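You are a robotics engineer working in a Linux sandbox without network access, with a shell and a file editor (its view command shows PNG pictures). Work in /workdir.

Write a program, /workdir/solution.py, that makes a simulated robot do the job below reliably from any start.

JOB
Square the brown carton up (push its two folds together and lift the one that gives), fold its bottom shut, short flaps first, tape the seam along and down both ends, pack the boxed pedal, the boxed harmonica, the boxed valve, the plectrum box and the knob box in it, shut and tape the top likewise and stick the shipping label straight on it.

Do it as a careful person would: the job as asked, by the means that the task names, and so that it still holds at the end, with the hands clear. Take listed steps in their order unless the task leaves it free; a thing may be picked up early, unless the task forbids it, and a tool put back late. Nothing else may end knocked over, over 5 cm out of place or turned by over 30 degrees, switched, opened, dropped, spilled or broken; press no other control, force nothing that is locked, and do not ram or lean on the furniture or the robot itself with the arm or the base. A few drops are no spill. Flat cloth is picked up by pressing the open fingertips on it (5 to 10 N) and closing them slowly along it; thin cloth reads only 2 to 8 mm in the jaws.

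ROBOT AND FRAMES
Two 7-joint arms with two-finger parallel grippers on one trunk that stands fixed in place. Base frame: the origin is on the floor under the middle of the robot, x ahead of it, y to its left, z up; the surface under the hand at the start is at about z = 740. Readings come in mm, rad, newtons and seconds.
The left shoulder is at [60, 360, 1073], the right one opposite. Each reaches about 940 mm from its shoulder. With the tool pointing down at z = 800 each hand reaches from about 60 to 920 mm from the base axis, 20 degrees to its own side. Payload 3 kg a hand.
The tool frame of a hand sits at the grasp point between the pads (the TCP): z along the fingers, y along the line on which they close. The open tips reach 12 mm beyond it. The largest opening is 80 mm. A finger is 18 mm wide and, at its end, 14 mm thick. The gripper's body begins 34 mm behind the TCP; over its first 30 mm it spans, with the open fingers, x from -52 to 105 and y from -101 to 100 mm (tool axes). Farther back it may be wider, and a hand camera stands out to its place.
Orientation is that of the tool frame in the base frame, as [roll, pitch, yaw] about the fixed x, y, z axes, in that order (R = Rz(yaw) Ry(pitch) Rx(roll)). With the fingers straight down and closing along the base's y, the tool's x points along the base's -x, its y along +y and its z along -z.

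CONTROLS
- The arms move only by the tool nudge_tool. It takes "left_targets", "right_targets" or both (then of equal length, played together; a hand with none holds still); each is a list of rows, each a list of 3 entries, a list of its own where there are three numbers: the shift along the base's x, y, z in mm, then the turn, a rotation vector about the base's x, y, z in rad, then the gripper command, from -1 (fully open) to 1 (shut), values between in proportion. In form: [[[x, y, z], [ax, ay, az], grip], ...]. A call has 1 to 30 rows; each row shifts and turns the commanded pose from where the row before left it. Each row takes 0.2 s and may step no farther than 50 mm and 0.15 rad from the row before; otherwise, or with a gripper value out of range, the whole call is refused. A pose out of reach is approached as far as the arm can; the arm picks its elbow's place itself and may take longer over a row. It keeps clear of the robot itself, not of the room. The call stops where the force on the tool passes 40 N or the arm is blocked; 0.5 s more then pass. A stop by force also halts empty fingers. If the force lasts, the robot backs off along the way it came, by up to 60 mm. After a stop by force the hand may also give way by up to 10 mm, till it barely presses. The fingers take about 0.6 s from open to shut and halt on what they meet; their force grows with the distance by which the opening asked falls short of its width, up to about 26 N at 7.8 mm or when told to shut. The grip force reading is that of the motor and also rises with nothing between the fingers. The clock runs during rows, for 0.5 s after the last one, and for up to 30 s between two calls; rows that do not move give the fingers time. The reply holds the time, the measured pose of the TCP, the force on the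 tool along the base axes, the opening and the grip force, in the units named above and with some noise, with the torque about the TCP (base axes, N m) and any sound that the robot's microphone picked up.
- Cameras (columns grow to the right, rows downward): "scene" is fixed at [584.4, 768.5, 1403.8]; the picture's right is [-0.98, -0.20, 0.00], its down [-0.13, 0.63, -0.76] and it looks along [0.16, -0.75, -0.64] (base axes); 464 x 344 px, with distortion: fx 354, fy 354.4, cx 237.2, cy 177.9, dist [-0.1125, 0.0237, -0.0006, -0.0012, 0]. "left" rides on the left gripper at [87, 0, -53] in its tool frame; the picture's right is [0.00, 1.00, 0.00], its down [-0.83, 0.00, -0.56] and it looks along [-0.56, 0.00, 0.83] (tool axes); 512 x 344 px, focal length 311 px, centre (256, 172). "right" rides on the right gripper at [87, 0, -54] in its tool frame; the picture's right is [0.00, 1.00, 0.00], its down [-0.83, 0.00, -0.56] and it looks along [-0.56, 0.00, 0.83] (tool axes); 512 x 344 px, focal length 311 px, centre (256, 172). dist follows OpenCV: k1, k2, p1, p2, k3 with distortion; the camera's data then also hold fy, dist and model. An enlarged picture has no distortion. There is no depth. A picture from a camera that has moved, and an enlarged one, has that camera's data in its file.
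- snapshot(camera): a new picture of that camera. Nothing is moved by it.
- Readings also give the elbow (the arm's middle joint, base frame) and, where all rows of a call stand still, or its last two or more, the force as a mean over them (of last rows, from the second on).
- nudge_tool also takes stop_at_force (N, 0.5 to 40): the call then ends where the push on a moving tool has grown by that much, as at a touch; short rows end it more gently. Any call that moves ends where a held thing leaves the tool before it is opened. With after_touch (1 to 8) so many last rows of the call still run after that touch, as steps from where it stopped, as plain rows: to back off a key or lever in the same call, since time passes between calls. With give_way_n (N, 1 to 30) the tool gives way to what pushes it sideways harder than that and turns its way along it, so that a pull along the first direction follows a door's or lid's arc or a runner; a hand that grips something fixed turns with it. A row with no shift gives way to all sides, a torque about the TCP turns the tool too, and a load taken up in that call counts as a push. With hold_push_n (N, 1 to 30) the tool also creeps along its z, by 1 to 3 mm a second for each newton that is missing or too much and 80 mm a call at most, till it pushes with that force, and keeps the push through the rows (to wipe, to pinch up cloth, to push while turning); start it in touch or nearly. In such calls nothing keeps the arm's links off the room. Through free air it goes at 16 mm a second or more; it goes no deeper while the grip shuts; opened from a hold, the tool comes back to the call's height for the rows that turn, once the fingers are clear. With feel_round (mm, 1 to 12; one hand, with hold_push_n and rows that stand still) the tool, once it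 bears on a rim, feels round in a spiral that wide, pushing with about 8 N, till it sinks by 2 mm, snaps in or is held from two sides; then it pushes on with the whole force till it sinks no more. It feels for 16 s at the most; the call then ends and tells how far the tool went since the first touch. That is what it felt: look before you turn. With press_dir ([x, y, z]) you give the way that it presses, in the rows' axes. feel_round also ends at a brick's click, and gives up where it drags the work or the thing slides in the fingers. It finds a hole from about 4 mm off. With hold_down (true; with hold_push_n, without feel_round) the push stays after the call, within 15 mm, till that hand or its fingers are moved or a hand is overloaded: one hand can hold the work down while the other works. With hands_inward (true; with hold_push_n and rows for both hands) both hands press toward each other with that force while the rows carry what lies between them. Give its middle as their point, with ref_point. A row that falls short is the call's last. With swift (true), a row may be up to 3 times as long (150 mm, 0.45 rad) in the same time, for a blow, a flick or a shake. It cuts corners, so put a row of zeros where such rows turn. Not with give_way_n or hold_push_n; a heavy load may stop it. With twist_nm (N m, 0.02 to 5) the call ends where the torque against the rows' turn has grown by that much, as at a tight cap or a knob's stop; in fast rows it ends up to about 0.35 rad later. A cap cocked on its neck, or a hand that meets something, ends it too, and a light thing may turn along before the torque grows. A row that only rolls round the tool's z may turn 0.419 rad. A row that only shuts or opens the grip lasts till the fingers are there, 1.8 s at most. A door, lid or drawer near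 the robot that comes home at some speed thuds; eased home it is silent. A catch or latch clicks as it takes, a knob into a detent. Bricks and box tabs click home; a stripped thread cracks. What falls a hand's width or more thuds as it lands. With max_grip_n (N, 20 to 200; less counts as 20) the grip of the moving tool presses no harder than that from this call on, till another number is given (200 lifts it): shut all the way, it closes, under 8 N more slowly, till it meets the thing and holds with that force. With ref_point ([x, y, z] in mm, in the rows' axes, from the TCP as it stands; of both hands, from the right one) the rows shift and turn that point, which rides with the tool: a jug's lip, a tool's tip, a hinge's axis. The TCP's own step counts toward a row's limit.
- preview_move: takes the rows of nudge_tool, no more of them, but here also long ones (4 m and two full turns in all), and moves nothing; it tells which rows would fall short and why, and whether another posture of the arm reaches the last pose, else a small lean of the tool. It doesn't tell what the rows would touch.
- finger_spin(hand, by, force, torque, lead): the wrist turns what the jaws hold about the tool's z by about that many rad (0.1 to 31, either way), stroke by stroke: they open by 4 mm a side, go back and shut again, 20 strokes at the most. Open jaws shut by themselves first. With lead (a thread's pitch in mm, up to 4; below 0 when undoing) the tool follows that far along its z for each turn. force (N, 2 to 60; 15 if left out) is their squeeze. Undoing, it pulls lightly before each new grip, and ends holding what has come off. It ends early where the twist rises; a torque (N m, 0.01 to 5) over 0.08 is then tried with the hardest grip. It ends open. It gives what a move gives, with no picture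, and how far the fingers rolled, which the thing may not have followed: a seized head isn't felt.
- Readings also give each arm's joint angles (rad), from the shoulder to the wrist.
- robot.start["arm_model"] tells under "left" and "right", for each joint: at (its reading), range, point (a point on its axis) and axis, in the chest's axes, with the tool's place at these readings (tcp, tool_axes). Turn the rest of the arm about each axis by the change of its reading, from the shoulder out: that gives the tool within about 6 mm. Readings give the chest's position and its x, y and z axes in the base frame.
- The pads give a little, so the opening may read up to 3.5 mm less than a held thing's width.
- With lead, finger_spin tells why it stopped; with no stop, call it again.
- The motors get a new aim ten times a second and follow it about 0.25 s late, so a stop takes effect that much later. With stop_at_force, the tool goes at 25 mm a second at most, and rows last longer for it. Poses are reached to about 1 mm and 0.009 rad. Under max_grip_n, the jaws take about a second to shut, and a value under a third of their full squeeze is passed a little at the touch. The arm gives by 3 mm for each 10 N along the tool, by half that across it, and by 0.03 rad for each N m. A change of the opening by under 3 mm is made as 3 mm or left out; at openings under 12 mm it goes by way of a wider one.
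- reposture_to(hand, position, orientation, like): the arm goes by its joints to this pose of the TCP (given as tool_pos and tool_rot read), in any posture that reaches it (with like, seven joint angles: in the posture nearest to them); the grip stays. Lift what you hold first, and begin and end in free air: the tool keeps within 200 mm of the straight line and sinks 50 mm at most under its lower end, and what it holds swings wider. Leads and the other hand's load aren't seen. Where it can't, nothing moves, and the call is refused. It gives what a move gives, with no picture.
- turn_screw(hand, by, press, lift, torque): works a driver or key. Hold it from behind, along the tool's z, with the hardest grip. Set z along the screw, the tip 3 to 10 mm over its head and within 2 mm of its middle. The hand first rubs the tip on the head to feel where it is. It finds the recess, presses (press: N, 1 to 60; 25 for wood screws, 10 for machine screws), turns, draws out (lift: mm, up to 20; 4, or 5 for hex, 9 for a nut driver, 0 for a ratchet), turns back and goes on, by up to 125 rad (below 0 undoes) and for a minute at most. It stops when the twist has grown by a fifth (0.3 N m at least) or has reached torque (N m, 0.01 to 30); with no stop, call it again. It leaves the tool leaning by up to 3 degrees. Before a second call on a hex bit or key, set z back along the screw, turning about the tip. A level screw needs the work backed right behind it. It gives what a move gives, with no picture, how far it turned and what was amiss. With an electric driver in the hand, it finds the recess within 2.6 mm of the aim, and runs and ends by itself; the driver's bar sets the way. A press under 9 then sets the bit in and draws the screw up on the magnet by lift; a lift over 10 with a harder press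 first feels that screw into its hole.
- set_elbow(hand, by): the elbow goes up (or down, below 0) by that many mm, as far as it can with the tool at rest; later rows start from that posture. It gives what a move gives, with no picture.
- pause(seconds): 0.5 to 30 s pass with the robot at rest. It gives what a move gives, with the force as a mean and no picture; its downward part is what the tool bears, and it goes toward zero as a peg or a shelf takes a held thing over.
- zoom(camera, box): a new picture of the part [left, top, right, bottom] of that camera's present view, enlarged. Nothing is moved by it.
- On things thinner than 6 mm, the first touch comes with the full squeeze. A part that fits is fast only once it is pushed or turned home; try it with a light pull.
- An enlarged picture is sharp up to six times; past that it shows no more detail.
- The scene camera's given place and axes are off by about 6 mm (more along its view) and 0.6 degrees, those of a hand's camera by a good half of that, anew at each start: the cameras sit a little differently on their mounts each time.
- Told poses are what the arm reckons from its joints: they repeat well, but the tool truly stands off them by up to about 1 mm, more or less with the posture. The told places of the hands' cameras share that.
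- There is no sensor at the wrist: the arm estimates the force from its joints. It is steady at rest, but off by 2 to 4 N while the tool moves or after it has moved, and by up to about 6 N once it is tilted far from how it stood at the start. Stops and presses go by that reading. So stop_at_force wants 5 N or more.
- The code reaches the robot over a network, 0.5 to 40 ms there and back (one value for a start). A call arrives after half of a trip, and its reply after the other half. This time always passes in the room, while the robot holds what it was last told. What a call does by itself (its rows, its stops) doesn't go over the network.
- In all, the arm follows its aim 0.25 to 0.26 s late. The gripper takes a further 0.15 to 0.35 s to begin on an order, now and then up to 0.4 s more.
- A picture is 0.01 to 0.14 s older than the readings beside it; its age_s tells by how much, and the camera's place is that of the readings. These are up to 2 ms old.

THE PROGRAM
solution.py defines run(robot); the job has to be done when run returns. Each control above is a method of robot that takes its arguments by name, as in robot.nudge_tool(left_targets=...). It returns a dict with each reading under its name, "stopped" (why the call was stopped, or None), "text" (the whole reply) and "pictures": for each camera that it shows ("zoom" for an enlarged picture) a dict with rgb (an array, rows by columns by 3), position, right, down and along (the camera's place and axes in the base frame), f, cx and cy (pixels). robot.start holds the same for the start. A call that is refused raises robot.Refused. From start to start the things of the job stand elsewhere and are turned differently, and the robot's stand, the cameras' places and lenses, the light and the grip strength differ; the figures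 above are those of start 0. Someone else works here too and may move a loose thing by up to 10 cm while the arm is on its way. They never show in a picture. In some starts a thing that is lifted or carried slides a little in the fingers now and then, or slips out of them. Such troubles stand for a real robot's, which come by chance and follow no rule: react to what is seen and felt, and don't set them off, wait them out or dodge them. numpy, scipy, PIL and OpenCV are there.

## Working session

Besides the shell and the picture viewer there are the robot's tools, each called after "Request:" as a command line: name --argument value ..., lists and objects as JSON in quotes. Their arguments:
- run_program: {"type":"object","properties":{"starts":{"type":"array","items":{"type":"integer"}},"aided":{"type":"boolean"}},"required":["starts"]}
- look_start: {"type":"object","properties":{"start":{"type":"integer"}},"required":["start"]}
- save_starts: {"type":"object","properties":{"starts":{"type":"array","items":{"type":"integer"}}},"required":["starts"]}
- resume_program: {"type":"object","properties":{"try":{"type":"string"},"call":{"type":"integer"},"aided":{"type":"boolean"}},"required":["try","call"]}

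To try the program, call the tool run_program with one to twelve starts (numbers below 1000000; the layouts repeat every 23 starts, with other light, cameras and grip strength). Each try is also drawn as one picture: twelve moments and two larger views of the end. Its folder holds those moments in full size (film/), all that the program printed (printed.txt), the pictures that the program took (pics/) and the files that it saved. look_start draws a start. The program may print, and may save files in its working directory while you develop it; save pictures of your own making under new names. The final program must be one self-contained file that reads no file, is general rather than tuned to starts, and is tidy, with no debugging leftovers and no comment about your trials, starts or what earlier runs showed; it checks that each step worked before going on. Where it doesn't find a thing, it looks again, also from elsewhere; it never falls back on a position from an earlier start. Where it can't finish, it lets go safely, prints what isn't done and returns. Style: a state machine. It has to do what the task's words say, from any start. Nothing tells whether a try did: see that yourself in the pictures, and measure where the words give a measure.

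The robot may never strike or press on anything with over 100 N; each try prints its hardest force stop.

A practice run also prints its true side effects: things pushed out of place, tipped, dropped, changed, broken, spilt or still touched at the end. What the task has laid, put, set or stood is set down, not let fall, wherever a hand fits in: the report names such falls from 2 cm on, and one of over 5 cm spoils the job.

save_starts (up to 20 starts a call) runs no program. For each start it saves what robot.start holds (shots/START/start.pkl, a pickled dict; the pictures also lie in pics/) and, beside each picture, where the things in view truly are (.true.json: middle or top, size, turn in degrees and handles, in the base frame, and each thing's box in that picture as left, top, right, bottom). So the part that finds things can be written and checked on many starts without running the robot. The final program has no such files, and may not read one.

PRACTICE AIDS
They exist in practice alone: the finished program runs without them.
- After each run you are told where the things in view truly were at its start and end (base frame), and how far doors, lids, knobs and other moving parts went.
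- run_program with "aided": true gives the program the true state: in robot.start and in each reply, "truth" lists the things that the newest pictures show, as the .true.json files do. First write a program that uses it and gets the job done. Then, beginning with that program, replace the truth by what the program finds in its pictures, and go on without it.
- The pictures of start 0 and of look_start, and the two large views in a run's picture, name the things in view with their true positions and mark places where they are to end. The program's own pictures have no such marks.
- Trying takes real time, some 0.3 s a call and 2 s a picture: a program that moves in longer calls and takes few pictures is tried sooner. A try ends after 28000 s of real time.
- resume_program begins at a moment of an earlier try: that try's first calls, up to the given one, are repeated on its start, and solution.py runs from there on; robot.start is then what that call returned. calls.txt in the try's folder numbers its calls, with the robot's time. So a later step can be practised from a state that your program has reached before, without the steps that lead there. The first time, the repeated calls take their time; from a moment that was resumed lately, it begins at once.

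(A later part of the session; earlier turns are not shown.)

```bash
cd /workdir; cat src/p4*.py
```

```text
# ---------------------------------------------------------------------------- the things of the job

def rectangle(half_x, half_y, z, length):
    corners = [(half_x, half_y, z), (-half_x, half_y, z), (-half_x, -half_y, z), (half_x, -half_y, z)]
    return cut_up(zip(corners, corners[1:] + corners[:1]), length)


def circle(x, y, z, radius, count):
    points = [(x + radius * cosd(angle), y + radius * sind(angle), z) for angle in np.linspace(0, 360, count + 1)]
    return np.array(list(zip(points, points[1:])))


def flat_outline(length):
    """Edges and slots of the flat carton about its middle; its folds lie to the left and right."""
    def point(x, y):
        return x, y, np.interp(y, (35, 185), (752.5, 747.3))

    edges = [(point(-47, 185.3), point(47, 185.3)), (point(-50, -185.7), point(50, -185.7))]
    for sign in (1, -1):
        for hinge, tip, right, left in ((50.5, 126.7, -182.4, 32.8), (47, 122.8, 37.2, 182)):
            edges.append((point(sign * tip, right), point(sign * tip, left)))
            edges += [(point(sign * (hinge + 4), y), point(sign * (tip - 2), y)) for y in (right, left)]
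    return cut_up(edges, length)


# The tape gun lies on its side; its frame has the roll's hub in the origin and the roller ahead.
GUN_OUTLINE = np.vstack([circle(0, 0, 794, 36.5, 16), circle(0, 0, 794, 54.8, 20),
                         cut_up([((-182, y, 781), (-70, y, 781)) for y in (-16, -37.5)], 20),
                         [((-187.5, -20, 781), (-187.5, -34, 781))]])
GUN_GRIP = vec(-69, -26.7, 770)        # with a finger against the roll, which keeps the gun from twisting
GUN_SLANT = 17.4                        # of the fingers on the handle, so that its tail rests on the hand
ROLLER = vec(-167.9, -33.3, 53.3)       # middle of the gun's roller, in the frame of the tool that holds it
BOARD_LEVEL = 746.0
FLOOR_LEVEL = 743.5                     # in the middle of the upright carton
BENCH_LEVEL = 880.0                     # of the benches at both ends of the table
LABEL_LEVEL = 815.0
LABEL_ASIDE = 36.0                      # of the stuck label's middle from the seam
SHUT = (90, 90, 90, 90)                 # angles of the flaps under the tape
AJAR = (90, 90, 45, 45)                 # and as they spring back without it
CORNERS = np.array(list(itertools.product((-0.5, 0.5), repeat=3)))

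# Logarithms of red / green and green / blue, less those of the carton.
COLOURS = {"card": (0.03, 0.05), "pale": (-0.2, -0.28), "red": (0.72, -0.19), "teal": (-0.72, -0.3),
           "yellow": (-0.03, 0.85), "orange": (0.36, 0.6), "blue": (-0.52, -0.78)}


@dataclass(frozen=True)
class Goods:
    name: str
    size: tuple
    colour: str


GOODS = PEDAL, HARMONICA, VALVE, PLECTRUMS, KNOBS = (
    Goods("boxed pedal", (100, 50, 36), "teal"), Goods("boxed harmonica", (105, 30, 22), "red"),
    Goods("boxed valve", (72, 26, 26), "yellow"), Goods("plectrum box", (42, 36, 20), "orange"),
    Goods("knob box", (42, 40, 24), "blue"))

# The goods are stacked in the middle, where the hand fits in and no flap sweeps. For each: how far it lies
# toward the near end from the pedal, how far to the left of the seam, and how high it may reach.
PACKING = {PEDAL: (0, 10, 790), HARMONICA: (-14, 10, 812), VALVE: (13, 10, 816),
           PLECTRUMS: (1, -12, 838), KNOBS: (1, 33, 838)}


@dataclass(frozen=True)
class Block:
    centre: np.ndarray
    axes: np.ndarray
    size: tuple

    def corners(self):
        return self.centre + CORNERS * self.size @ self.axes.T

    def pieces(self):
        return self.centre + block_outline(self.size) @ self.axes.T

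    def top(self):
        return self.corners()[:, 2].max()

    def resting_on(self, levels):
        """The block laid flat on the nearest of the levels, if it all but lies there."""
        z = min((level + self.size[2] / 2 for level in levels), key=lambda z: abs(z - self.centre[2] - 2))
        if abs(z - self.centre[2]) > 8 or self.axes[2, 2] < cosd(12):
            return self
        return Block(vec(*self.centre[:2], z), frame(Z, x=self.axes[:, 0]), self.size)

    def hides(self, points, eye):
        start, ray = (points - self.centre) @ self.axes, (eye - points) @ self.axes + 1e-9
        half = vec(*self.size) / 2 - 0.3
        enter, leave = np.sort([(-half - start) / ray, (half - start) / ray], axis=0)
        return np.maximum(enter.max(1), 0) < np.minimum(leave.min(1), 1)


@functools.cache
def block_outline(size):
    edges = [(a * size, b * size) for a, b in itertools.combinations(CORNERS, 2) if np.sum(a != b) == 1]
    return cut_up([(a + (b - a) * 0.04, b + (a - b) * 0.04) for a, b in edges if math.dist(a, b) > 10], max(size) / 4)


def in_sight(pieces, blocks, eye):
    return ~np.any([block.hides(pieces.mean(1), eye) for block in blocks], axis=0)


@dataclass(frozen=True)
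class Carton:
    """The opened carton. Its stance is "lying" (open toward the robot), "bottom up" or "upright".

    flaps are the angles of the near, far, left and right upper flap: 0 upright, 90 shut, below 0 spread.
    skew is what the corners lack of a right angle.
    """
    x: float
    y: float
    yaw: float
    stance: str
    flaps: tuple = (0, 0, 0, 0)
    skew: float = 0

    @property
    def near(self):
        return rot(Z, self.yaw) @ -X

    @property
    def left(self):
        return rot(Z, self.yaw) @ Y

    @property
    def shut(self):
        return self.flaps == SHUT

    @property
    def rim(self):
        return TABLE + (103 if self.stance == "upright" else 177)

    def point(self, near, left, up):
        """A point given from the middle of the rim."""
        return vec(self.x, self.y, self.rim + up) + near * self.near + left * self.left

    def on_flap(self, outward, angle, radius, proud):
        """The point radius from the hinge of the flap on the outward side and proud of its middle plane."""
        half, height = (111.75, -4) if abs(outward @ self.near) > 0.7 else (76.7, 0)
        return (self.point(0, 0, height) + outward * (half - radius * sind(angle) + proud * cosd(angle))
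                + Z * (radius * cosd(angle) + proud * sind(angle)))

    def blocks(self):
        """The four upper flaps, the walls, the lower flaps and, on a shut carton, the tape."""
        axes, middle = rot(Z, self.yaw), self.point(0, 0, -50.5)
        if self.stance == "lying":
            axes, middle[2] = axes @ np.column_stack([-Y, Z, -X]), TABLE + 1.75 + 76.75 * cosd(self.skew)
        across, up = axes @ vec(sind(self.skew), cosd(self.skew), 0), axes[:, 2]
        sides = [(sign * 111.75 * axes[:, 0], across, 150, 47) for sign in (-1, 1)]
        sides += [(sign * 76.75 * across, axes[:, 0], 220, 50.5) for sign in (1, -1)]
        upper, walls, lower = [], [], []
        for (offset, along, width, half), angle in zip(sides, self.flaps):
            outward = unit(offset - along * (offset @ along))
            walls.append(Block(middle + offset, np.column_stack([along, up, outward]), (width, 2 * half, 3.5)))
            for flaps, end, fold in ((upper, up, angle), (lower, -up, 90 if self.stance == "upright" else 0)):
                away = end * cosd(fold) - outward * sind(fold)
                flaps.append(Block(middle + offset + half * end + 38.3 * away,
                                   np.column_stack([along, away, np.cross(along, away)]), (width - 6, 75, 3.5)))
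        tape = [Block(self.point(0, 0, -29), axes, (228, 48, 63))] if self.shut else []
        return upper + walls + lower + tape


# ---------------------------------------------------------------------------- finding them

def camera_aim(hand, target, distance, tilt, bearing, turn):
    """The aim that puts the camera at distance from target, tilted from above toward bearing.

    A bearing of 0 is the robot's side and 90 its left; turn is that of the hand about the vertical.
    """
    mounted = np.column_stack([Y, vec(-0.826, 0, -0.5636), vec(-0.5636, 0, 0.826)])
    homeward = unit((shoulder(hand) - target) * vec(1, 1, 0))
    for give in np.arange(0, 1.5, 0.03):
        back = unit(vec(-cosd(bearing) * sind(tilt), sind(bearing) * sind(tilt), cosd(tilt)) + give * homeward)
        camera = frame(-back, x=np.cross(rot(Z, turn) @ X, -back))
        axes = Rotation.from_matrix(camera @ mounted.T).as_matrix()
        aim = Aim(target + distance * back - axes @ vec(87, 0, -53.5), axes, 80)
        if in_reach(hand, aim):
            break
    return aim


def hull_of(pixels):
    return cv2.convexHull(pixels.astype(np.float32))


def overlap(hull, pixels):
    """Shared area of a hull and that of the pixels, as a share of the area that they cover."""
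    other = hull_of(pixels)
    shared = cv2.intersectConvexConvex(hull, other)[0]
    return shared / (cv2.contourArea(hull) + cv2.contourArea(other) - shared)


class Eyes:
    """Finds the things of the job with the hands' cameras."""

    def __init__(self, arms):
        self.arms = arms
        self.mount = {hand: np.zeros(6) for hand in SIDE}
        self.brown = {}

    def snap(self, hand):
        self.arms.settle(hand)
        return View(self.arms.robot.snapshot(camera=hand)["pictures"][hand], self.mount[hand])

    def look(self, hand, target, distance, tilt, bearing, turn):
        aim, now = camera_aim(hand, target, distance, tilt, bearing, turn), self.arms.aim[hand]
        rise = aim.at[2] - now.at[2]
        corner = leaned(hand, now.moved(rise * Z) if rise > 0 else aim.moved(-rise * Z))
        self.arms.move(hand, *([corner] if min(aim.at[2], now.at[2]) < 1030 else []), aim)
        return self.snap(hand)

    def fit(self, views, pieces, pose):
        """Pose (x, y, yaw) and support of an outline that lies about at pose."""
        return adjust(views, lambda trial: [view.project(placed(pieces, trial)) for view in views], pose, vec(4, 4, 2))

    def patches(self, hand, view, colour):
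        """Hulls of the patches of one colour."""
        tint = cv2.GaussianBlur(view.channels, (0, 0), 0.8)[..., 1:] / 2 - self.brown[hand]
        nearest = np.linalg.norm(tint[:, :, None] - vec(*COLOURS.values()), axis=-1).argmin(-1)
        mask = ((nearest == list(COLOURS).index(colour)) & (view.channels[..., 0] > 3.2)).astype(np.uint8)
        thin = 3 if colour == "orange" else 2       # red beside yellow blurs into a line of orange
        square = np.ones((thin, thin), np.uint8)
        mask = cv2.dilate(cv2.erode(mask, square, anchor=(0, 0)), square, anchor=(thin - 1, thin - 1))
        count, labels = cv2.connectedComponents(cv2.dilate(mask, np.ones((3, 3), np.uint8)))
        found = [np.argwhere((labels == label) & (mask > 0))[:, ::-1] for label in range(1, count)]
        return [hull_of(pixels) for pixels in found if len(pixels) > 60]

    def flat(self, guess):
        """Pose of the flat carton, looked for around the guess and then to either side of it."""
        for aside in (0, 150, -150):
            view = self.look("left", vec(guess[0], guess[1] + aside, TABLE), 470, 8, 0, -180)
            _, pose = search(view, flat_outline(70), vec(guess[0], guess[1] + aside, 0), 140, 35, 5, 12)
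            pose, support = self.fit([view], flat_outline(35), pose)
            if support > 0.5:
                return pose
        raise Setback("the flat carton is not to be seen")

    def calibrate(self, hand, flat):
        """Learn how a camera sits, and how it sees brown, from three sides of the flat carton."""
        side, middle, pieces = SIDE[hand], vec(flat[0], flat[1], 750), flat_outline(35)
        self.mount[hand] = np.zeros(6)
        views = [self.look(hand, middle - 25 * X, 380, 0, 0, -180 * side),
                 self.look(hand, middle, 420, 25, 70 * side, -90 * side),
                 self.look(hand, middle, 380, 32, 0, 0)]
        corners, seen = rectangle(110, 170, 750, 400)[:, 0], []
        for view in views:
            pose = search(view, pieces, flat, 15, 2)[1]

            def strokes(mount):
                view.remount(mount)
                return [view.project(placed(pieces, pose))]

            mount, support = adjust([view], strokes, np.zeros(6), vec(4, 4, 6, 0.4, 0.4, 0.4), (4, 3, 2, 1.5))
            if support < 0.6:
                raise Setback(f"the {hand} camera does not see the flat carton where it was")
            view.remount(mount)
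            seen.append(view.project(placed(corners, pose)))

        def misses(values):
            for view in views:
                view.remount(values[3:])
            pixels = [view.project(placed(corners, values[:3])) for view in views]
            return np.r_[np.ravel(np.subtract(pixels, seen)), values[3:6] / 4, values[6:] / 0.25]

        values = least_squares(misses, np.r_[flat, np.zeros(6)]).x
        if np.abs(misses(values)).max() > 4:
            raise Setback("the flat carton moved between two pictures")
        self.mount[hand] = values[3:]
        spots = placed(vec(*itertools.product(range(-40, 41, 5), range(-120, 121, 5), [750])), flat)
        self.brown[hand] = np.median(views[0].sample(views[0].channels, views[0].project(spots)), axis=0)[1:] / 2
        return values[:3]

    def board(self, flat):
        """Pose of the board with the goods, to the left of the flat carton, and of the table's corner beside it."""
        rim = np.vstack([rectangle(155, 85, 749, 50), rectangle(151, 81, 749, 50)])
        edges = cut_up([((0, -4, TABLE), (0, -250, TABLE)), ((190, 0, TABLE), (4, 0, TABLE))], 25)
        inward = 7 * np.cross(Z, unit(edges[:, 1] - edges[:, 0]))
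        corners = vec(*itertools.product(flat[0] - np.arange(40, 330, 4), flat[1] + np.arange(330, 590, 4), [0]))
        for bearing, distance in ((0, 430), (0, 520), (90, 520)):
            view = self.look("left", vec(flat[0], flat[1] + 330, TABLE), distance, 14, bearing, -90)
            warmth = cv2.blur(view.channels[..., 1:].sum(-1), (5, 5))       # the table is browner than the floor
            inner, outer = (view.project(corners[:, None] + edges.mean(1) + side * inward) for side in (1, -1))
            steps = np.clip(view.sample(warmth, inner) - view.sample(warmth, outer), -0.3, 0.3)
            rough = corners[(steps * view.shows(inner) * view.shows(outer)).sum(1).argmax()]
            corner, backing = self.fit([view], edges, search(view, edges, rough, 9, 2)[1])
            board, support = self.fit([view], rim, search(view, rim, corner + vec(205, -140, 0), 55, 20, 4, 12)[1])
            if min(support, backing) > 0.4:
                return board, corner
        raise Setback("the goods board is not to be seen near the table's corner")

    def gun(self, guess):
        """Pose of the tape gun, which has to lie on its side."""
        for aside, distance in ((0, 330), (0, 480), (180, 480), (-120, 480)):
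            view = self.look("right", vec(guess[0] - 40, guess[1] + aside, 780), distance, 12, 0, 90)
            for hull in self.patches("right", view, "red"):
                spots = view.on_level(hull[:, 0], 794)[:, :2].astype(np.float32)
                (x, y), radius = cv2.minEnclosingCircle(spots)
                if 28 < radius < 48 and cv2.contourArea(spots) > 2.2 * radius ** 2:
                    pose, support = self.fit([view], GUN_OUTLINE, search(view, GUN_OUTLINE, vec(x, y, 0), 6, 180)[1])
                    if support > 0.6:
                        return vec(pose[0], pose[1], wrapped(pose[2], 360))
        raise Setback("the tape gun is not to be seen lying on the table")

    def gun_lies_at(self, pose):
        """Whether the right camera, from where it is, shows the gun's hub in its place."""
        view = self.snap("right")
        hub = view.project(placed(circle(0, 0, 794, 36.5, 16)[:, 0], pose))
        return any(overlap(hull, hub) > 0.6 for hull in self.patches("right", view, "red"))

    def label(self, guess, distance):
        """Pose of the label on its feeder; its free end points back along its x."""
        for further, bearing in ((0, 40), (100, 0), (200, 80)):
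            view = self.look("right", vec(*guess[:2], LABEL_LEVEL), distance + further, 18, bearing, 90)
            pose, support = fit_label(view, LABEL_LEVEL, vec(guess[0], guess[1], 0), 140, 50)
            if support > 0.55:
                return pose
        raise Setback("the label is not to be seen on its feeder")

    def stuck_label(self, carton):
        """Pose of the label on the shut carton."""
        guess = vec(*carton.point(0, LABEL_ASIDE, 0)[:2], carton.yaw)
        for tilt, bearing in ((10, 90), (30, 0)):
            view = self.look("left", vec(*guess[:2], carton.rim), 280, tilt, bearing, -90)
            pose, support = fit_label(view, carton.rim + 2, guess, 48, 25)
            if support > 0.55:
                return pose
        raise Setback("the label is not to be seen on the carton")

    def carton(self, guess):
        """The opened carton, with the angles of its flaps and corners."""
        middle = vec(guess.x, guess.y, 830 if guess.stance == "lying" else guess.rim - 20)
        found, guesses = [], [guess]
        if min(guess.flaps[2:]) > 30:       # the long flaps are folded, and the tape may or may not hold them
            guesses.append(replace(guess, flaps=AJAR if guess.shut else SHUT))
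        for distance, bearing, reach, turn in ((380, 40, 21, 6), (450, 10, 120, 30), (420, 70, 120, 90)):
            views = [self.look("left", middle, distance, 10, 90, -90),
                     self.look("left", middle, distance, 45, bearing, -bearing)]
            carton, support = max((fit_carton(views, trial, reach, turn) for trial in guesses), key=lambda fit: fit[1])
            again = any(np.allclose(other, (carton.x, carton.y, 2 * carton.yaw), atol=5) for other in found)
            if support > (0.38 if again else 0.55):
                return carton
            found.append((carton.x, carton.y, 2 * carton.yaw))
            if guess.stance == "lying":
                guesses = [replace(guess, skew=skew) for skew in (0, 30, 62)]
        raise Setback("the carton is not to be seen as it should stand")

    def goods(self, item, places):
        """The block that an item fills; it is looked for at each of the places in turn."""
        for place, tilt in itertools.chain(zip(places, itertools.repeat(18)), zip(places, itertools.repeat(50))):
            first = self.look("left", place, 380, tilt, 0, 0)
            for hull in self.likely(first, item, place):
                spot = first.on_level(hull[:, 0].mean(0), place[2])
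                second = self.look("left", spot, 230 if spot[2] < 775 else 260, 18, 90, -90)
                for other in self.likely(second, item, spot):
                    block = fit_goods([first, second], [hull, other], item, spot)
                    if block:
                        return block
        raise Setback(f"the {item.name} is not to be seen")

    def lies_at(self, item, block):
        """Whether the left camera, from where it is, shows an item in its place."""
        view = self.snap("left")
        corners = view.project(block.corners())
        return any(overlap(hull, pixels) > 0.7 for hull in self.patches("left", view, item.colour)
                   for pixels in (corners, corners[1::2]))

    def likely(self, view, item, place):
        """Up to two patches that have an item's colour and about its size, the nearest to the place first."""
        found = []
        for hull in self.patches("left", view, item.colour):
            spots = view.on_level(hull[:, 0], place[2]).astype(np.float32)
            if 0.3 < cv2.contourArea(spots[:, :2].copy()) / (item.size[0] * item.size[1]) < 3.5:
                found.append((math.dist(spots.mean(0), place), hull))
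        return [hull for _, hull in sorted(found, key=lambda entry: entry[0])[:2]]

    def tape_cover(self, carton):
        """The shares of the seam, and of the way down the near and the far end, that show tape."""
        def share(view, spots):
            """The tape is yellower than the card; that step is looked for along its left edge."""
            across = view.project(spots[:, None] + np.arange(54, -12, -2)[:, None] * carton.left)
            tint = view.sample(cv2.blur(view.channels[..., 2], (3, 3)) / 2, across)
            steps = max((tint[:, k + 9:k + 17].mean(1) - tint[:, k:k + 8].mean(1) for k in range(16)), key=np.median)
            return float(np.mean(np.abs(steps) > 0.05))

        above = self.look("left", carton.point(40, 0, 0), 330, 40, 0, 0)
        beyond = self.look("left", carton.point(-113, 0, -25), 260, 62, 125, -125)
        return (share(above, np.linspace(carton.point(-108, 0, 2), carton.point(108, 0, 2), 36)),
                share(above, np.linspace(carton.point(113.5, 0, -12), carton.point(113.5, 0, -44), 9)),
                share(beyond, np.linspace(carton.point(-113.5, 0, -12), carton.point(-113.5, 0, -44), 9)))


def fit_label(view, level, guess, reach, turn):
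    """Pose of the label and the support for it. Being bright, it may look a little larger than it is."""
    def strokes(values):
        return [view.project(placed(rectangle(57, 38, level, 25) * (1 + vec(1 / 57, 1 / 38, 0) * values[3]), values))]

    rough = search(view, rectangle(57, 38, level, 25), guess, reach, turn, 4, 12)[1]
    values, support = adjust([view], strokes, np.r_[rough, 0], vec(4, 4, 2, 1))
    return values[:3], support


def fit_carton(views, guess, reach, turn):
    """The carton as two pictures show it, and the support for that."""
    def visible(view, carton, parts=slice(None)):
        blocks = carton.blocks()
        pieces = np.vstack([block.pieces() for block in blocks[parts]])
        return pieces, in_sight(pieces, blocks, view.eye)

    def evidence(carton, parts=slice(None)):
        total = 0
        for view in views[carton.stance == "lying":]:       # from above, a lying carton shows little of its walls
            pieces, sight = visible(view, carton, parts)
            strokes = view.project(pieces)
            sight &= view.shows(strokes).all(-1)
            total += np.log((view.contrast(strokes, 1.2) + 0.008) / 0.03)[sight].sum()
        return total

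    def with_flap(carton, index, angle):
        return replace(carton, flaps=carton.flaps[:index] + (angle,) + carton.flaps[index + 1:])

    def slid(carton, view, reach, turn):
        pieces, sight = visible(view, carton)
        pieces = placed(pieces[sight] - vec(carton.x, carton.y, 0), (0, 0, -carton.yaw))
        x, y, yaw = search(view, pieces[::1 if reach < 30 else 2], vec(carton.x, carton.y, carton.yaw), reach, turn,
                           3 if reach < 30 else 6)[1]
        return replace(carton, x=x, y=y, yaw=yaw)

    def sheared(carton, skew, face):
        """The lying carton with another skew; what lies face over its middle stays in place."""
        x, y, _ = carton.point(0, face * (sind(skew) - sind(carton.skew)), 0)
        return replace(carton, x=x, y=y, skew=skew)

    def bent(carton):
        if carton.stance == "lying":
            return max((sheared(carton, round(carton.skew) + change, face)
                        for change in range(-20, 21, 2) for face in (0, 76.75)),
                       key=lambda trial: evidence(trial) - surprise(trial))
        for index in () if guess.shut else (2, 3, 0, 1):
            carton = max((with_flap(carton, index, angle) for angle in np.arange(-75, 100, 2.5)),
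                         key=lambda trial: evidence(trial, slice(index, index + 1)) - surprise(trial))
        return carton

    def surprise(carton):
        changes = np.r_[np.subtract(carton.flaps, guess.flaps), 4 * (carton.skew - guess.skew)]
        return 2 * np.sqrt(np.maximum(np.abs(changes) - 12, 0)).sum()

    carton = max((bent(slid(guess, view, reach, turn)) for view in views), key=lambda trial: evidence(trial) - surprise(trial))
    carton = bent(slid(carton, views[0], 6, 2))
    sights = [visible(view, carton)[1] for view in views]

    def carton_at(values):
        flaps = guess.flaps if guess.shut or guess.stance == "lying" else tuple(values[3:7])
        return Carton(*values[:3], carton.stance, flaps, values[7])

    def strokes(values):
        pieces = np.vstack([block.pieces() for block in carton_at(values).blocks()])
        return [view.project(pieces[sight]) for view, sight in zip(views, sights)]

    values, support = adjust(views, strokes, vec(carton.x, carton.y, carton.yaw, *carton.flaps, carton.skew),
                             vec(3, 3, 1, 3, 3, 3, 3, 2), (2, 1.5))
    return carton_at(values), support


def fit_goods(views, hulls, item, place):
    """The block that a patch in each of two pictures shows, or None where the two disagree."""
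    ways = vec(*((cosd(angle), sind(angle)) for angle in range(0, 360, 10))).T
    extents = np.hstack([(hull[:, 0] @ ways).max(0) + 0.5 for hull in hulls])
    spots = views[-1].on_level(hulls[-1][:, 0], place[2])[:, :2].astype(np.float32)
    (x, y), sides, yaw = cv2.minAreaRect(spots)
    yaw += 90 * (sides[0] < sides[1])

    def block_at(values, size):
        return Block(values[:3], Rotation.from_euler("xyz", values[3:6], degrees=True).as_matrix(), size)

    def misses(values, size):
        """A patch holds the lit top and may hold the shaded sides; blur swells it by the last of the values."""
        reach = np.hstack([view.project(block_at(values, size).corners()) @ ways for view in views]) + values[6]
        top, whole = reach[1::2].max(0), reach.max(0)
        return np.r_[extents - np.clip(extents, top, whole), 0.05 * (extents - top), values[3:5], values[6]]

    def refined(size):
        fit = min((least_squares(misses, vec(x, y, place[2], 0, 0, yaw + aside, 0), args=(size,), loss="soft_l1")
                   for aside in (0, 90)), key=lambda trial: trial.cost)
        lid = rectangle(size[0] / 2, size[1] / 2, size[2] / 2, max(size) / 5)

        def strokes(values):
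            block, swollen = block_at(values, size), lid * (1 + values[6] * vec(2, 2, 0) / size)
            return [view.project(block.centre + swollen @ block.axes.T) for view in views]

        values, support = adjust(views, strokes, np.r_[fit.x[:6], 0], vec(2, 2, 2, 0.2, 0.2, 2, 0.7), (3, 2))
        values[6] = fit.x[6]
        unusual = 0.1 * (size != item.size) + 0.01 * math.hypot(*values[3:5])
        return support - np.abs(misses(values, size)).mean() / 2 - unusual, block_at(values, size)

    long, wide, high = item.size
    score, block = max(map(refined, {(long, wide, high), (long, high, wide), (wide, high, long)}),
                       key=lambda entry: entry[0])
    return block if score > 0.1 else None
```

```bash
cd /workdir; sed -n 1,400p src/p5*.py
```

```text
# ---------------------------------------------------------------------------- poses of the hands

def pointing(way, lean, camera):
    """Fingers down, leaning by lean toward way; the camera is on the side given."""
    return frame(way * sind(lean) - Z * cosd(lean), x=camera)


def touching(hand, point, normal, axes):
    """Shut fingertips on a point of a surface that has this normal."""
    for _ in range(3):
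        aim = Aim(point - axes @ vec(9 * np.clip(-normal @ axes[:, 0] / 0.15, -1, 1), 0, 12), axes, 0)
        axes = leaned(hand, aim).axes
    return aim


def clamping(point, turn, half, spin):
    """Both hands' fingertips on the walls that stand half to either side of point, spun about that line."""
    way = vec(sind(spin), 0, -cosd(spin))
    return both(lambda hand, side: Aim(point + turn @ Y * side * (half + 13.6),
                                       turn @ frame(way * sind(12) - side * Y * cosd(12), x=-way), 40))


def shifted(stage, shift):
    """A stage with each hand moved by shift(side)."""
    return {hand: leaned(hand, aim.moved(shift(SIDE[hand]))) for hand, aim in stage.items()}


def raised(stage, height):
    return shifted(stage, lambda side: height * Z)


def gun_grip(gun, roll=0):
    """The right hand on the handle of the gun that lies at this pose."""
    return Aim(placed(GUN_GRIP, gun), rot(Z, gun[2]) @ rot(X, -roll) @ rot(Y, -GUN_SLANT) @ DOWN, 50)


def goods_grip(block, height, bench, flap):
    """The left hand on a block, at about this height over its top, and the width held.

    It leans as the arm's reach demands, the bench on its left and the carton's flap on its right, whose upper
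    corners are given. A small block may be taken by either pair of sides, and be drawn away from the bench
    by the closing fingers.
    """
    top, floor, small, options = block.top(), block.corners()[:, 2].min(), block.size[0] < 50, []
    for axis, drawn in itertools.product((0, 1), (0, 6, 12)) if small else [(0, 0)]:
        along, width = unit(block.axes[:, axis] * vec(1, 1, 0)), block.size[1 - axis]
        along *= np.sign(along @ vec(0.4, 1, 0))
        across, opening = np.cross(Z, along), width + 14 + 2 * drawn
        middle = block.centre - drawn * np.sign(across.sum()) * across
        for pitch, roll in itertools.product(range(0, 46, 3), range(-26, 27)):
            axes = rot(along, roll) @ pointing(along, pitch, along)
            tips = np.abs(axes[2]) @ (9, opening / 2 + 14, 12)      # how far the open fingers reach under the TCP
            aim = Aim(vec(*middle[:2], max(top + height - 6 * sind(abs(roll)), floor + 2 + tips)), axes, opening)
            bite = top - aim.at[2] + np.abs(axes[2]) @ (4, -width / 2, 12)
            outside = aim.at + HAND @ axes.T
            gap = min(((outside - bench) * vec(-1, -1, 1)).max(1).min(), (outside - flap).max(1).min(),
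                      outside[:, 2].min() - BOARD_LEVEL)
            if bite > 5 and in_reach("left", aim, 702):
                cost = abs(roll) + abs(pitch - 18) / 2 + 4 * axis + drawn / 2 + 3 * max(0, 10 - gap) + 3 * max(0, 10 - bite)
                options.append((cost, aim, width))
    if not options:
        raise Setback("it lies out of reach")
    return min(options, key=lambda option: option[0])[1:]


def label_grip(tip, forward, pitch):
    """The right hand with its fingertips at tip, pointing forward and down, one finger over the other.

    It is slewed in the plane of its pads, which lifts its camera over the bench on the right.
    """
    axes = frame(forward * cosd(pitch) - Z * sind(pitch), x=np.cross(forward, Z)) @ rot(Y, 20)
    return Aim(tip - 12 * axes[:, 2], axes)


# ---------------------------------------------------------------------------- the job

class Job:
    """The state machine. Each state is a method that does one step, checks it, and returns the next state."""

    TRIES = 4

    def __init__(self, robot):
        self.arms = Arms(robot)
        self.eyes = Eyes(self.arms)
        self.flat = vec(690, 0, 0)          # poses (x, y, yaw) as last seen
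        self.board = self.gun = self.gun_place = self.label = None
        self.edge = self.left_end = None    # of the table
        self.carton = None
        self.roller = ROLLER
        self.packed = {}                    # blocks in the carton, by item
        self.held = None                    # item in the left hand, and where it was taken from
        self.places = []                    # where the next item is to be looked for
        self.to_do = ["square the carton", "stand the carton on end", "fold the bottom", "tape the bottom",
                      "turn the carton upright", *(f"pack the {item.name}" for item in GOODS),
                      "fold the top", "tape the top", "stick the label on"]

    def run(self):
        state, tries = self.survey, Counter()
        while state:
            key = state, self.to_do[0]
            tries[key] += 1
            if tries[key] > self.TRIES * (2 if state in (self.pick, self.tidy_gun) else 1):
                if state != self.tidy_gun or self.next_step() in (self.tidy_gun, self.take_gun):
                    break
                state = self.next_step()
            try:
                state = state()
            except (Setback, self.arms.robot.Refused) as trouble:
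                print(f"{state.__name__}: {trouble}")
                state = self.recover(state)
        self.let_go()
        print("Not done: " + ", ".join(self.to_do) if self.to_do else "The carton is packed, taped and labelled.")

    def done(self, step):
        if step in self.to_do:
            self.to_do.remove(step)

    def next_step(self):
        """The state that begins the first step that is still to do."""
        states = {"stand": self.stand, "fold": self.spread_long, "tape": self.take_gun, "turn": self.turn_upright,
                  "pack": self.spread_long, "stick": self.take_label, "put": self.tidy_gun}
        return states[self.to_do[0].split()[0]] if self.to_do else None

    @property
    def end(self):
        return "top" if self.carton.stance == "upright" else "bottom"

    def back_off(self):
        for hand in SIDE:
            self.arms.resync(hand)
            aim = self.arms.aim[hand]
            if aim.at[2] < 1000:
                self.arms.move(hand, aim.backed(15), aim.backed(15).moved(60 * Z), step=15, strict=False)

    def recover(self, state):
        """Get the hands clear after a setback, and choose the state that tries again."""
        self.back_off()
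        if self.holds_gun():
            self.arms.park("left")
            return self.return_gun
        if self.held and self.arms.pose("left").opening > 15:
            return self.put_back
        self.held = None
        self.arms.park()
        return {self.align: self.overbend if self.carton else self.align, self.square: self.align,
                self.fold_short: self.spread_long, self.fold_long: self.spread_long, self.take_gun: self.tidy_gun,
                self.tape: self.check_tape, self.return_gun: self.check_tape, self.stow: self.pick,
                self.put_back: self.pick, self.stick_label: self.take_label}.get(state, state)

    def let_go(self):
        try:
            if self.holds_gun():
                self.return_gun()
            if self.held:
                self.put_back()
        except (Setback, self.arms.robot.Refused):
            self.back_off()
        self.arms.park()

    def see_carton(self, **expected):
        self.arms.park("right")
        self.carton = self.eyes.carton(replace(self.carton, **expected))
        return self.carton

    def room(self, points):
        """How far the nearest of these points is from the goods board or the gun's roll."""
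        beside = np.abs((points - vec(*self.board[:2], 0)) @ rot(Z, self.board[2]))[:, :2] - (155, 85)
        return min(beside.max(1).min(), np.linalg.norm(points[:, :2] - self.gun[:2], axis=1).min() - 55)

    def work_place(self, stance):
        """Where the carton has to stand for the gun to reach both its ends."""
        x = min(self.edge + 150, 662 if stance == "upright" else 675)
        return Carton(x, self.lane(78.5), -8, stance)

    def lane(self, half):
        """Where along y a carton this wide keeps off the gun, and the wrist that clamps it off the bench on the left."""
        return float(np.clip(-15, self.gun_place[1] + 190, self.left_end - 335 - half))

    # ------------------------------------------------------------------------ squaring

    def survey(self):
        arms, eyes = self.arms, self.eyes
        arms.park()
        self.flat = eyes.calibrate("left", eyes.flat(self.flat))
        self.board, (self.edge, self.left_end, _) = eyes.board(self.flat)
        arms.park("left")
        self.flat = eyes.calibrate("right", self.flat)
        self.gun = eyes.gun(self.flat + vec(60, -260, 0))
        self.label = eyes.label(self.gun + vec(-30, -170, 0), 330)
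        if self.gun_place is None:
            places = [self.gun + vec(x, y, 0) for x in range(-40, 41, 4) for y in range(0, 41, 4) if math.hypot(x, y) < 42]
            self.gun_place = max(places, key=lambda pose: min(self.feeder_gap(gun_grip(pose)), 6)
                                 - 0.05 * math.dist(pose, self.gun) - 0.02 * pose[1])
        arms.park("right")
        return self.align

    def align(self):
        """Slide the flat carton to lie square with the table's edge, with room for a finger at each fold."""
        arms = self.arms
        needs = np.vstack([flat_outline(25)[:, 0], vec((-34, 209, 0), (34, 209, 0), (-34, -209, 0), (-6, -209, 0))])
        goal = max((vec(self.edge + x, (self.gun[1] + self.board[1]) / 2 + y, 0)
                    for x in range(135, 156, 10) for y in range(-70, 40, 2)),
                   key=lambda pose: min(self.room(placed(needs, pose)), 12) - 0.02 * math.dist(pose[:2], self.flat[:2]))
        self.flat = self.eyes.flat(self.flat)
        if (self.room(placed(needs, self.flat)) > min(self.room(placed(needs, goal)) - 2, 4)
                and 130 < self.flat[0] - self.edge < 162 and abs(self.flat[2]) < 5):
            return self.square

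        def pressing(pose, heights):
            return both(lambda hand, side: Aim(placed(vec(0, 115 * side, heights[hand]), pose),
                                               rot(Z, pose[2]) @ pointing(X, 8, side * Y), 0))

        heights = dict.fromkeys(SIDE, 772)
        arms.go(raised(pressing(self.flat, heights), 120), pressing(self.flat, heights), step=30)
        for hand in SIDE:
            if not arms.shift(hand, -20 * Z, step=3, stop_at_force=6):
                raise Setback("the flat carton is not under the fingers")
            heights[hand] = arms.pose(hand).at[2] - 3
        arms.go(pressing(self.flat, heights), pressing(goal, heights), step=6, turn=2, strict=False)
        arms.go(raised(pressing(goal, heights), 150), step=25)
        arms.park("right")
        self.flat = goal
        return self.align

    def square(self):
        """Push the two folds together and lift the right one, which gives."""
        def spot(left, ahead, up):
            return Aim(placed(vec(ahead, 75 + left, TABLE + up), self.flat))

        def lifting(angle, squeeze):
            return {"left": spot(118 - squeeze, 0, 15),
                    "right": spot(squeeze - 119 - 150 * cosd(angle), -20, 11.75 + 150 * sind(angle))}

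        arms, turn = self.arms, rot(Z, self.flat[2])
        beside = {"left": Aim(spot(125, 0, 15).at, turn @ pointing(-Y, 8, Y), 40),
                  "right": Aim(spot(-275, -20, 17).at, turn @ pointing(X, 15, -Y), 0)}
        arms.go(raised(beside, 130), raised(beside, 25), step=30)
        if arms.go(beside, step=5, stop_at_force=8):
            arms.go(raised(beside, 130))
            return self.survey
        arms.go(lifting(2, 14), step=2.5)
        arms.go(lifting(10, 14), step=2)
        arms.go(*map(lifting, (15, 20, 25, 30, 40, 50, 60), (10, 6, 3, 1, 0, 0, 0)), step=8)
        arms.pause(8)
        arms.move("right", *(lifting(*step)["right"] for step in ((50, 0), (40, -2), (30, -8), (25, -25))), step=10)
        arms.go({"left": spot(140, 0, 200), "right": spot(-290, -20, 200)})
        self.carton = Carton(*placed(vec(0, 5, 0), self.flat)[:2], self.flat[2], "lying", skew=64)
        return self.overbend

    def overbend(self):
        """Hold the lowest flap down and bend the corners past square, so that they spring back to it."""
        try:
            arms, carton = self.arms, self.see_carton()
        except Setback:
            return self.align
        if carton.skew < 6:
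            self.done("square the carton")
            return self.tidy_gun
        ahead, left = -carton.near, carton.left

        def spot(leftward, forward, up):
            return vec(carton.x, carton.y, TABLE + up) + (leftward + 76.75 * sind(carton.skew)) * left + forward * ahead

        def pushing(angle):
            if angle <= 90:
                return Aim(spot(-121 - 150 * cosd(angle), -10, 7 + 150 * sind(angle)), frame(-Z, x=-left), 0)
            return Aim(spot(-110 - 140 * cosd(angle) - 15 * sind(angle), -10, 3.5 + 140 * sind(angle) - 15 * cosd(angle)),
                       pointing(left, (angle - 80) / 2, -left), 0)

        angle, flat_hand = 90 - carton.skew, pointing(ahead, 60, -ahead)
        start = pushing(angle).moved(-18 * left)
        arms.go({"left": Aim(spot(60, -220, 200), frame(-Z, x=-ahead), 0), "right": start.moved(70 * Z - 60 * left)})
        arms.move("left", Aim(spot(-40, -190, 80), flat_hand), Aim(spot(-40, -160, 32)))
        try:
            arms.move("left", Aim(spot(-40, -118, 26)))
            if not arms.shift("left", -22 * Z, step=3, stop_at_force=6):
                raise Setback("the lowest flap is not under the fingers")
            arms.shift("left", -6 * Z, step=3)
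            arms.move("right", start.moved(40 * Z), start, step=20)
            for angles in ([*np.arange(angle, 90, 10), 90], [100, 110, 120, 130, 140]):
                arms.move("right", *map(pushing, angles), step=10, strict=False)
            arms.pause(12)
            arms.move("right", *map(pushing, (130, 120, 110, 100, 90, 80)), pushing(75).moved(70 * Z - 30 * left), step=15)
        finally:
            arms.move("left", Aim(spot(-40, -122, 30)), Aim(spot(-40, -190, 60)),
                      Aim(spot(0, -230, 200), frame(-Z, x=-ahead)))
        x, y, _ = spot(0, 0, 0)
        self.carton = replace(carton, x=x, y=y, skew=-2)
        return self.overbend

    # ------------------------------------------------------------------------ turning the carton

    def tumble(self, half, spin, point, yaw, goal, goal_yaw, height):
        """Clamp the carton at point, tip it a quarter turn away from the robot, and set that point down at goal."""
        def hands(where, turn, gap=-4.5):
            return clamping(where, turn, half + gap, spin)

        arms, first, last = self.arms, rot(Z, yaw), rot(Z, goal_yaw) @ rot(Y, 90)
        if arms.aim["right"].at[2] > 1000:
            arms.go(hands(point + 160 * Z, first, 45))
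        arms.go(hands(point, first, 22), step=25)
        loose = arms.force("left") - arms.force("right")
        arms.go(hands(point, first), step=4, wait=2)
        if (arms.force("left") - arms.force("right") - loose) @ first @ Y < 6:
            arms.go(hands(point, first, 30), hands(point + 160 * Z, first, 45), step=20)
            raise Setback("the carton is not between the hands")
        middle = vec((point[0] + goal[0]) / 2, goal[1], height)
        arms.go(hands(point + 12 * Z, first), hands(vec(*point[:2], height), first), hands(middle, np.eye(3)),
                step=10, turn=2.3)
        arms.go(*(hands(middle, rot(Y, angle)) for angle in range(10, 91, 10)), turn=4)
        arms.go(hands(goal + 30 * Z, last), hands(goal, last), step=8, turn=2.3)
        arms.go(hands(goal, last, 22), step=6)
        return hands(goal + 190 * Z, last, 45), hands(goal + 200 * Z, rot(Y, spin - 45), 60)

    def stand(self):
        """Stand the carton on its upper flaps, so that its bottom is up."""
        carton = self.see_carton()
        self.arms.park()
        point = vec(carton.x, carton.y, TABLE + 118.5) + 15 * carton.near - 40 * sind(carton.skew) * carton.left
        x, y = self.edge + 145, self.lane(113.5)
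        self.arms.go(*self.tumble(113.5, 42, point, carton.yaw, vec(x + 40, y, TABLE + 141), 0, 930))
        self.carton = Carton(x, y, -90, "bottom up")
        self.done("stand the carton on end")
        return self.turn

    def turn(self):
        """Carry the carton by one short flap to its work place, with the seam toward the robot."""
        arms, carton, goal = self.arms, self.see_carton(), self.work_place("bottom up")
        if math.dist((carton.x, carton.y), (goal.x, goal.y)) < 12 and abs(carton.yaw - goal.yaw) < 3.5:
            return self.spread_long

        def pinching(share, lift, opening=None):
            x, y, yaw = np.add((1 - share) * vec(carton.x, carton.y, carton.yaw), share * vec(goal.x, goal.y, goal.yaw))
            now = replace(carton, x=x, y=y, yaw=yaw)
            return Aim(now.on_flap(now.near, carton.flaps[0], 55, 0) + lift * Z, frame(-Z, x=now.left), opening)

        arms.move("left", pinching(0, 90, 44), pinching(0, 45))
        if arms.move("left", pinching(0, 0), step=5, stop_at_force=8) or not 0.8 < arms.grip("left", 0) < 8:
            arms.grip("left", 44)
            raise Setback("the short flap is not between the fingers")
        arms.move("left", pinching(0, 8), *(pinching(share, 12) for share in np.linspace(0, 1, 12)), pinching(1, 0), step=10)
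        arms.grip("left", 30)
        arms.shift("left", 80 * Z)
        self.carton = replace(goal, flaps=carton.flaps)
        return self.turn

    def turn_upright(self):
        """Tip the carton over its far end, and once more, onto its taped bottom."""
        carton, goal = self.see_carton(), self.work_place("upright")
        self.arms.park()
        x = goal.x + 35
        self.tumble(78.5, 45, carton.point(30, 0, -37), carton.yaw, vec(x, goal.y, TABLE + 143), 0, 952)
        self.arms.go(*self.tumble(78.5, 85, vec(x - 52, goal.y, TABLE + 158.5), 0,
                                  goal.point(-45, 0, -8), goal.yaw, 935))
        self.carton = goal
        self.see_carton()
        self.done("turn the carton upright")
        return self.spread_long

    # ------------------------------------------------------------------------ flaps

    def spread(self, axis, angles, farthest, axes_at):
        """Bend two opposite flaps outward, both at once so that the carton stays where it is."""
        arms, carton = self.arms, self.carton

        def hands(angle):
            def aim(hand, side):
                outward = side * axis
                return touching(hand, carton.on_flap(outward, angle, 62, -2),
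                                -outward * cosd(angle) - Z * sind(angle), axes_at(hand, outward, angle))
            return both(aim)

        first = max(angles) + 8
        if first > 30:
            self.pry_open(axis, angles)
            first = 12
        else:
            arms.go(shifted(hands(first), lambda side: 70 * Z + 130 * side * carton.left), raised(hands(first), 60))
            arms.go(hands(first), step=20)
        arms.go(*map(hands, np.linspace(first, farthest, 10)), step=8)
        arms.pause(12)
        arms.go(raised(hands(farthest * 0.62), 20), step=15)
        arms.go(raised(hands(farthest * 0.62), 90), step=20)
        arms.go(shifted(hands(farthest * 0.62), lambda side: 130 * Z + 150 * side * carton.left))

    def pry_open(self, axis, angles):
        raise Setback("the flaps are folded")

    def spread_long(self):
        carton = self.see_carton()
        if max(carton.flaps[2:]) < -28:
            return self.spread_short if self.end == "top" and len(self.packed) < len(GOODS) else self.fold_short
        self.arms.park("left")
        self.spread(carton.left, carton.flaps[2:], -95,
                    lambda hand, outward, angle: pointing(-outward, np.interp(angle, (-40, 0), (7, 14)), outward))
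        self.carton = replace(carton, flaps=carton.flaps[:2] + (-55, -55))
        return self.spread_long

    def spread_short(self):
        carton = self.see_carton()
```

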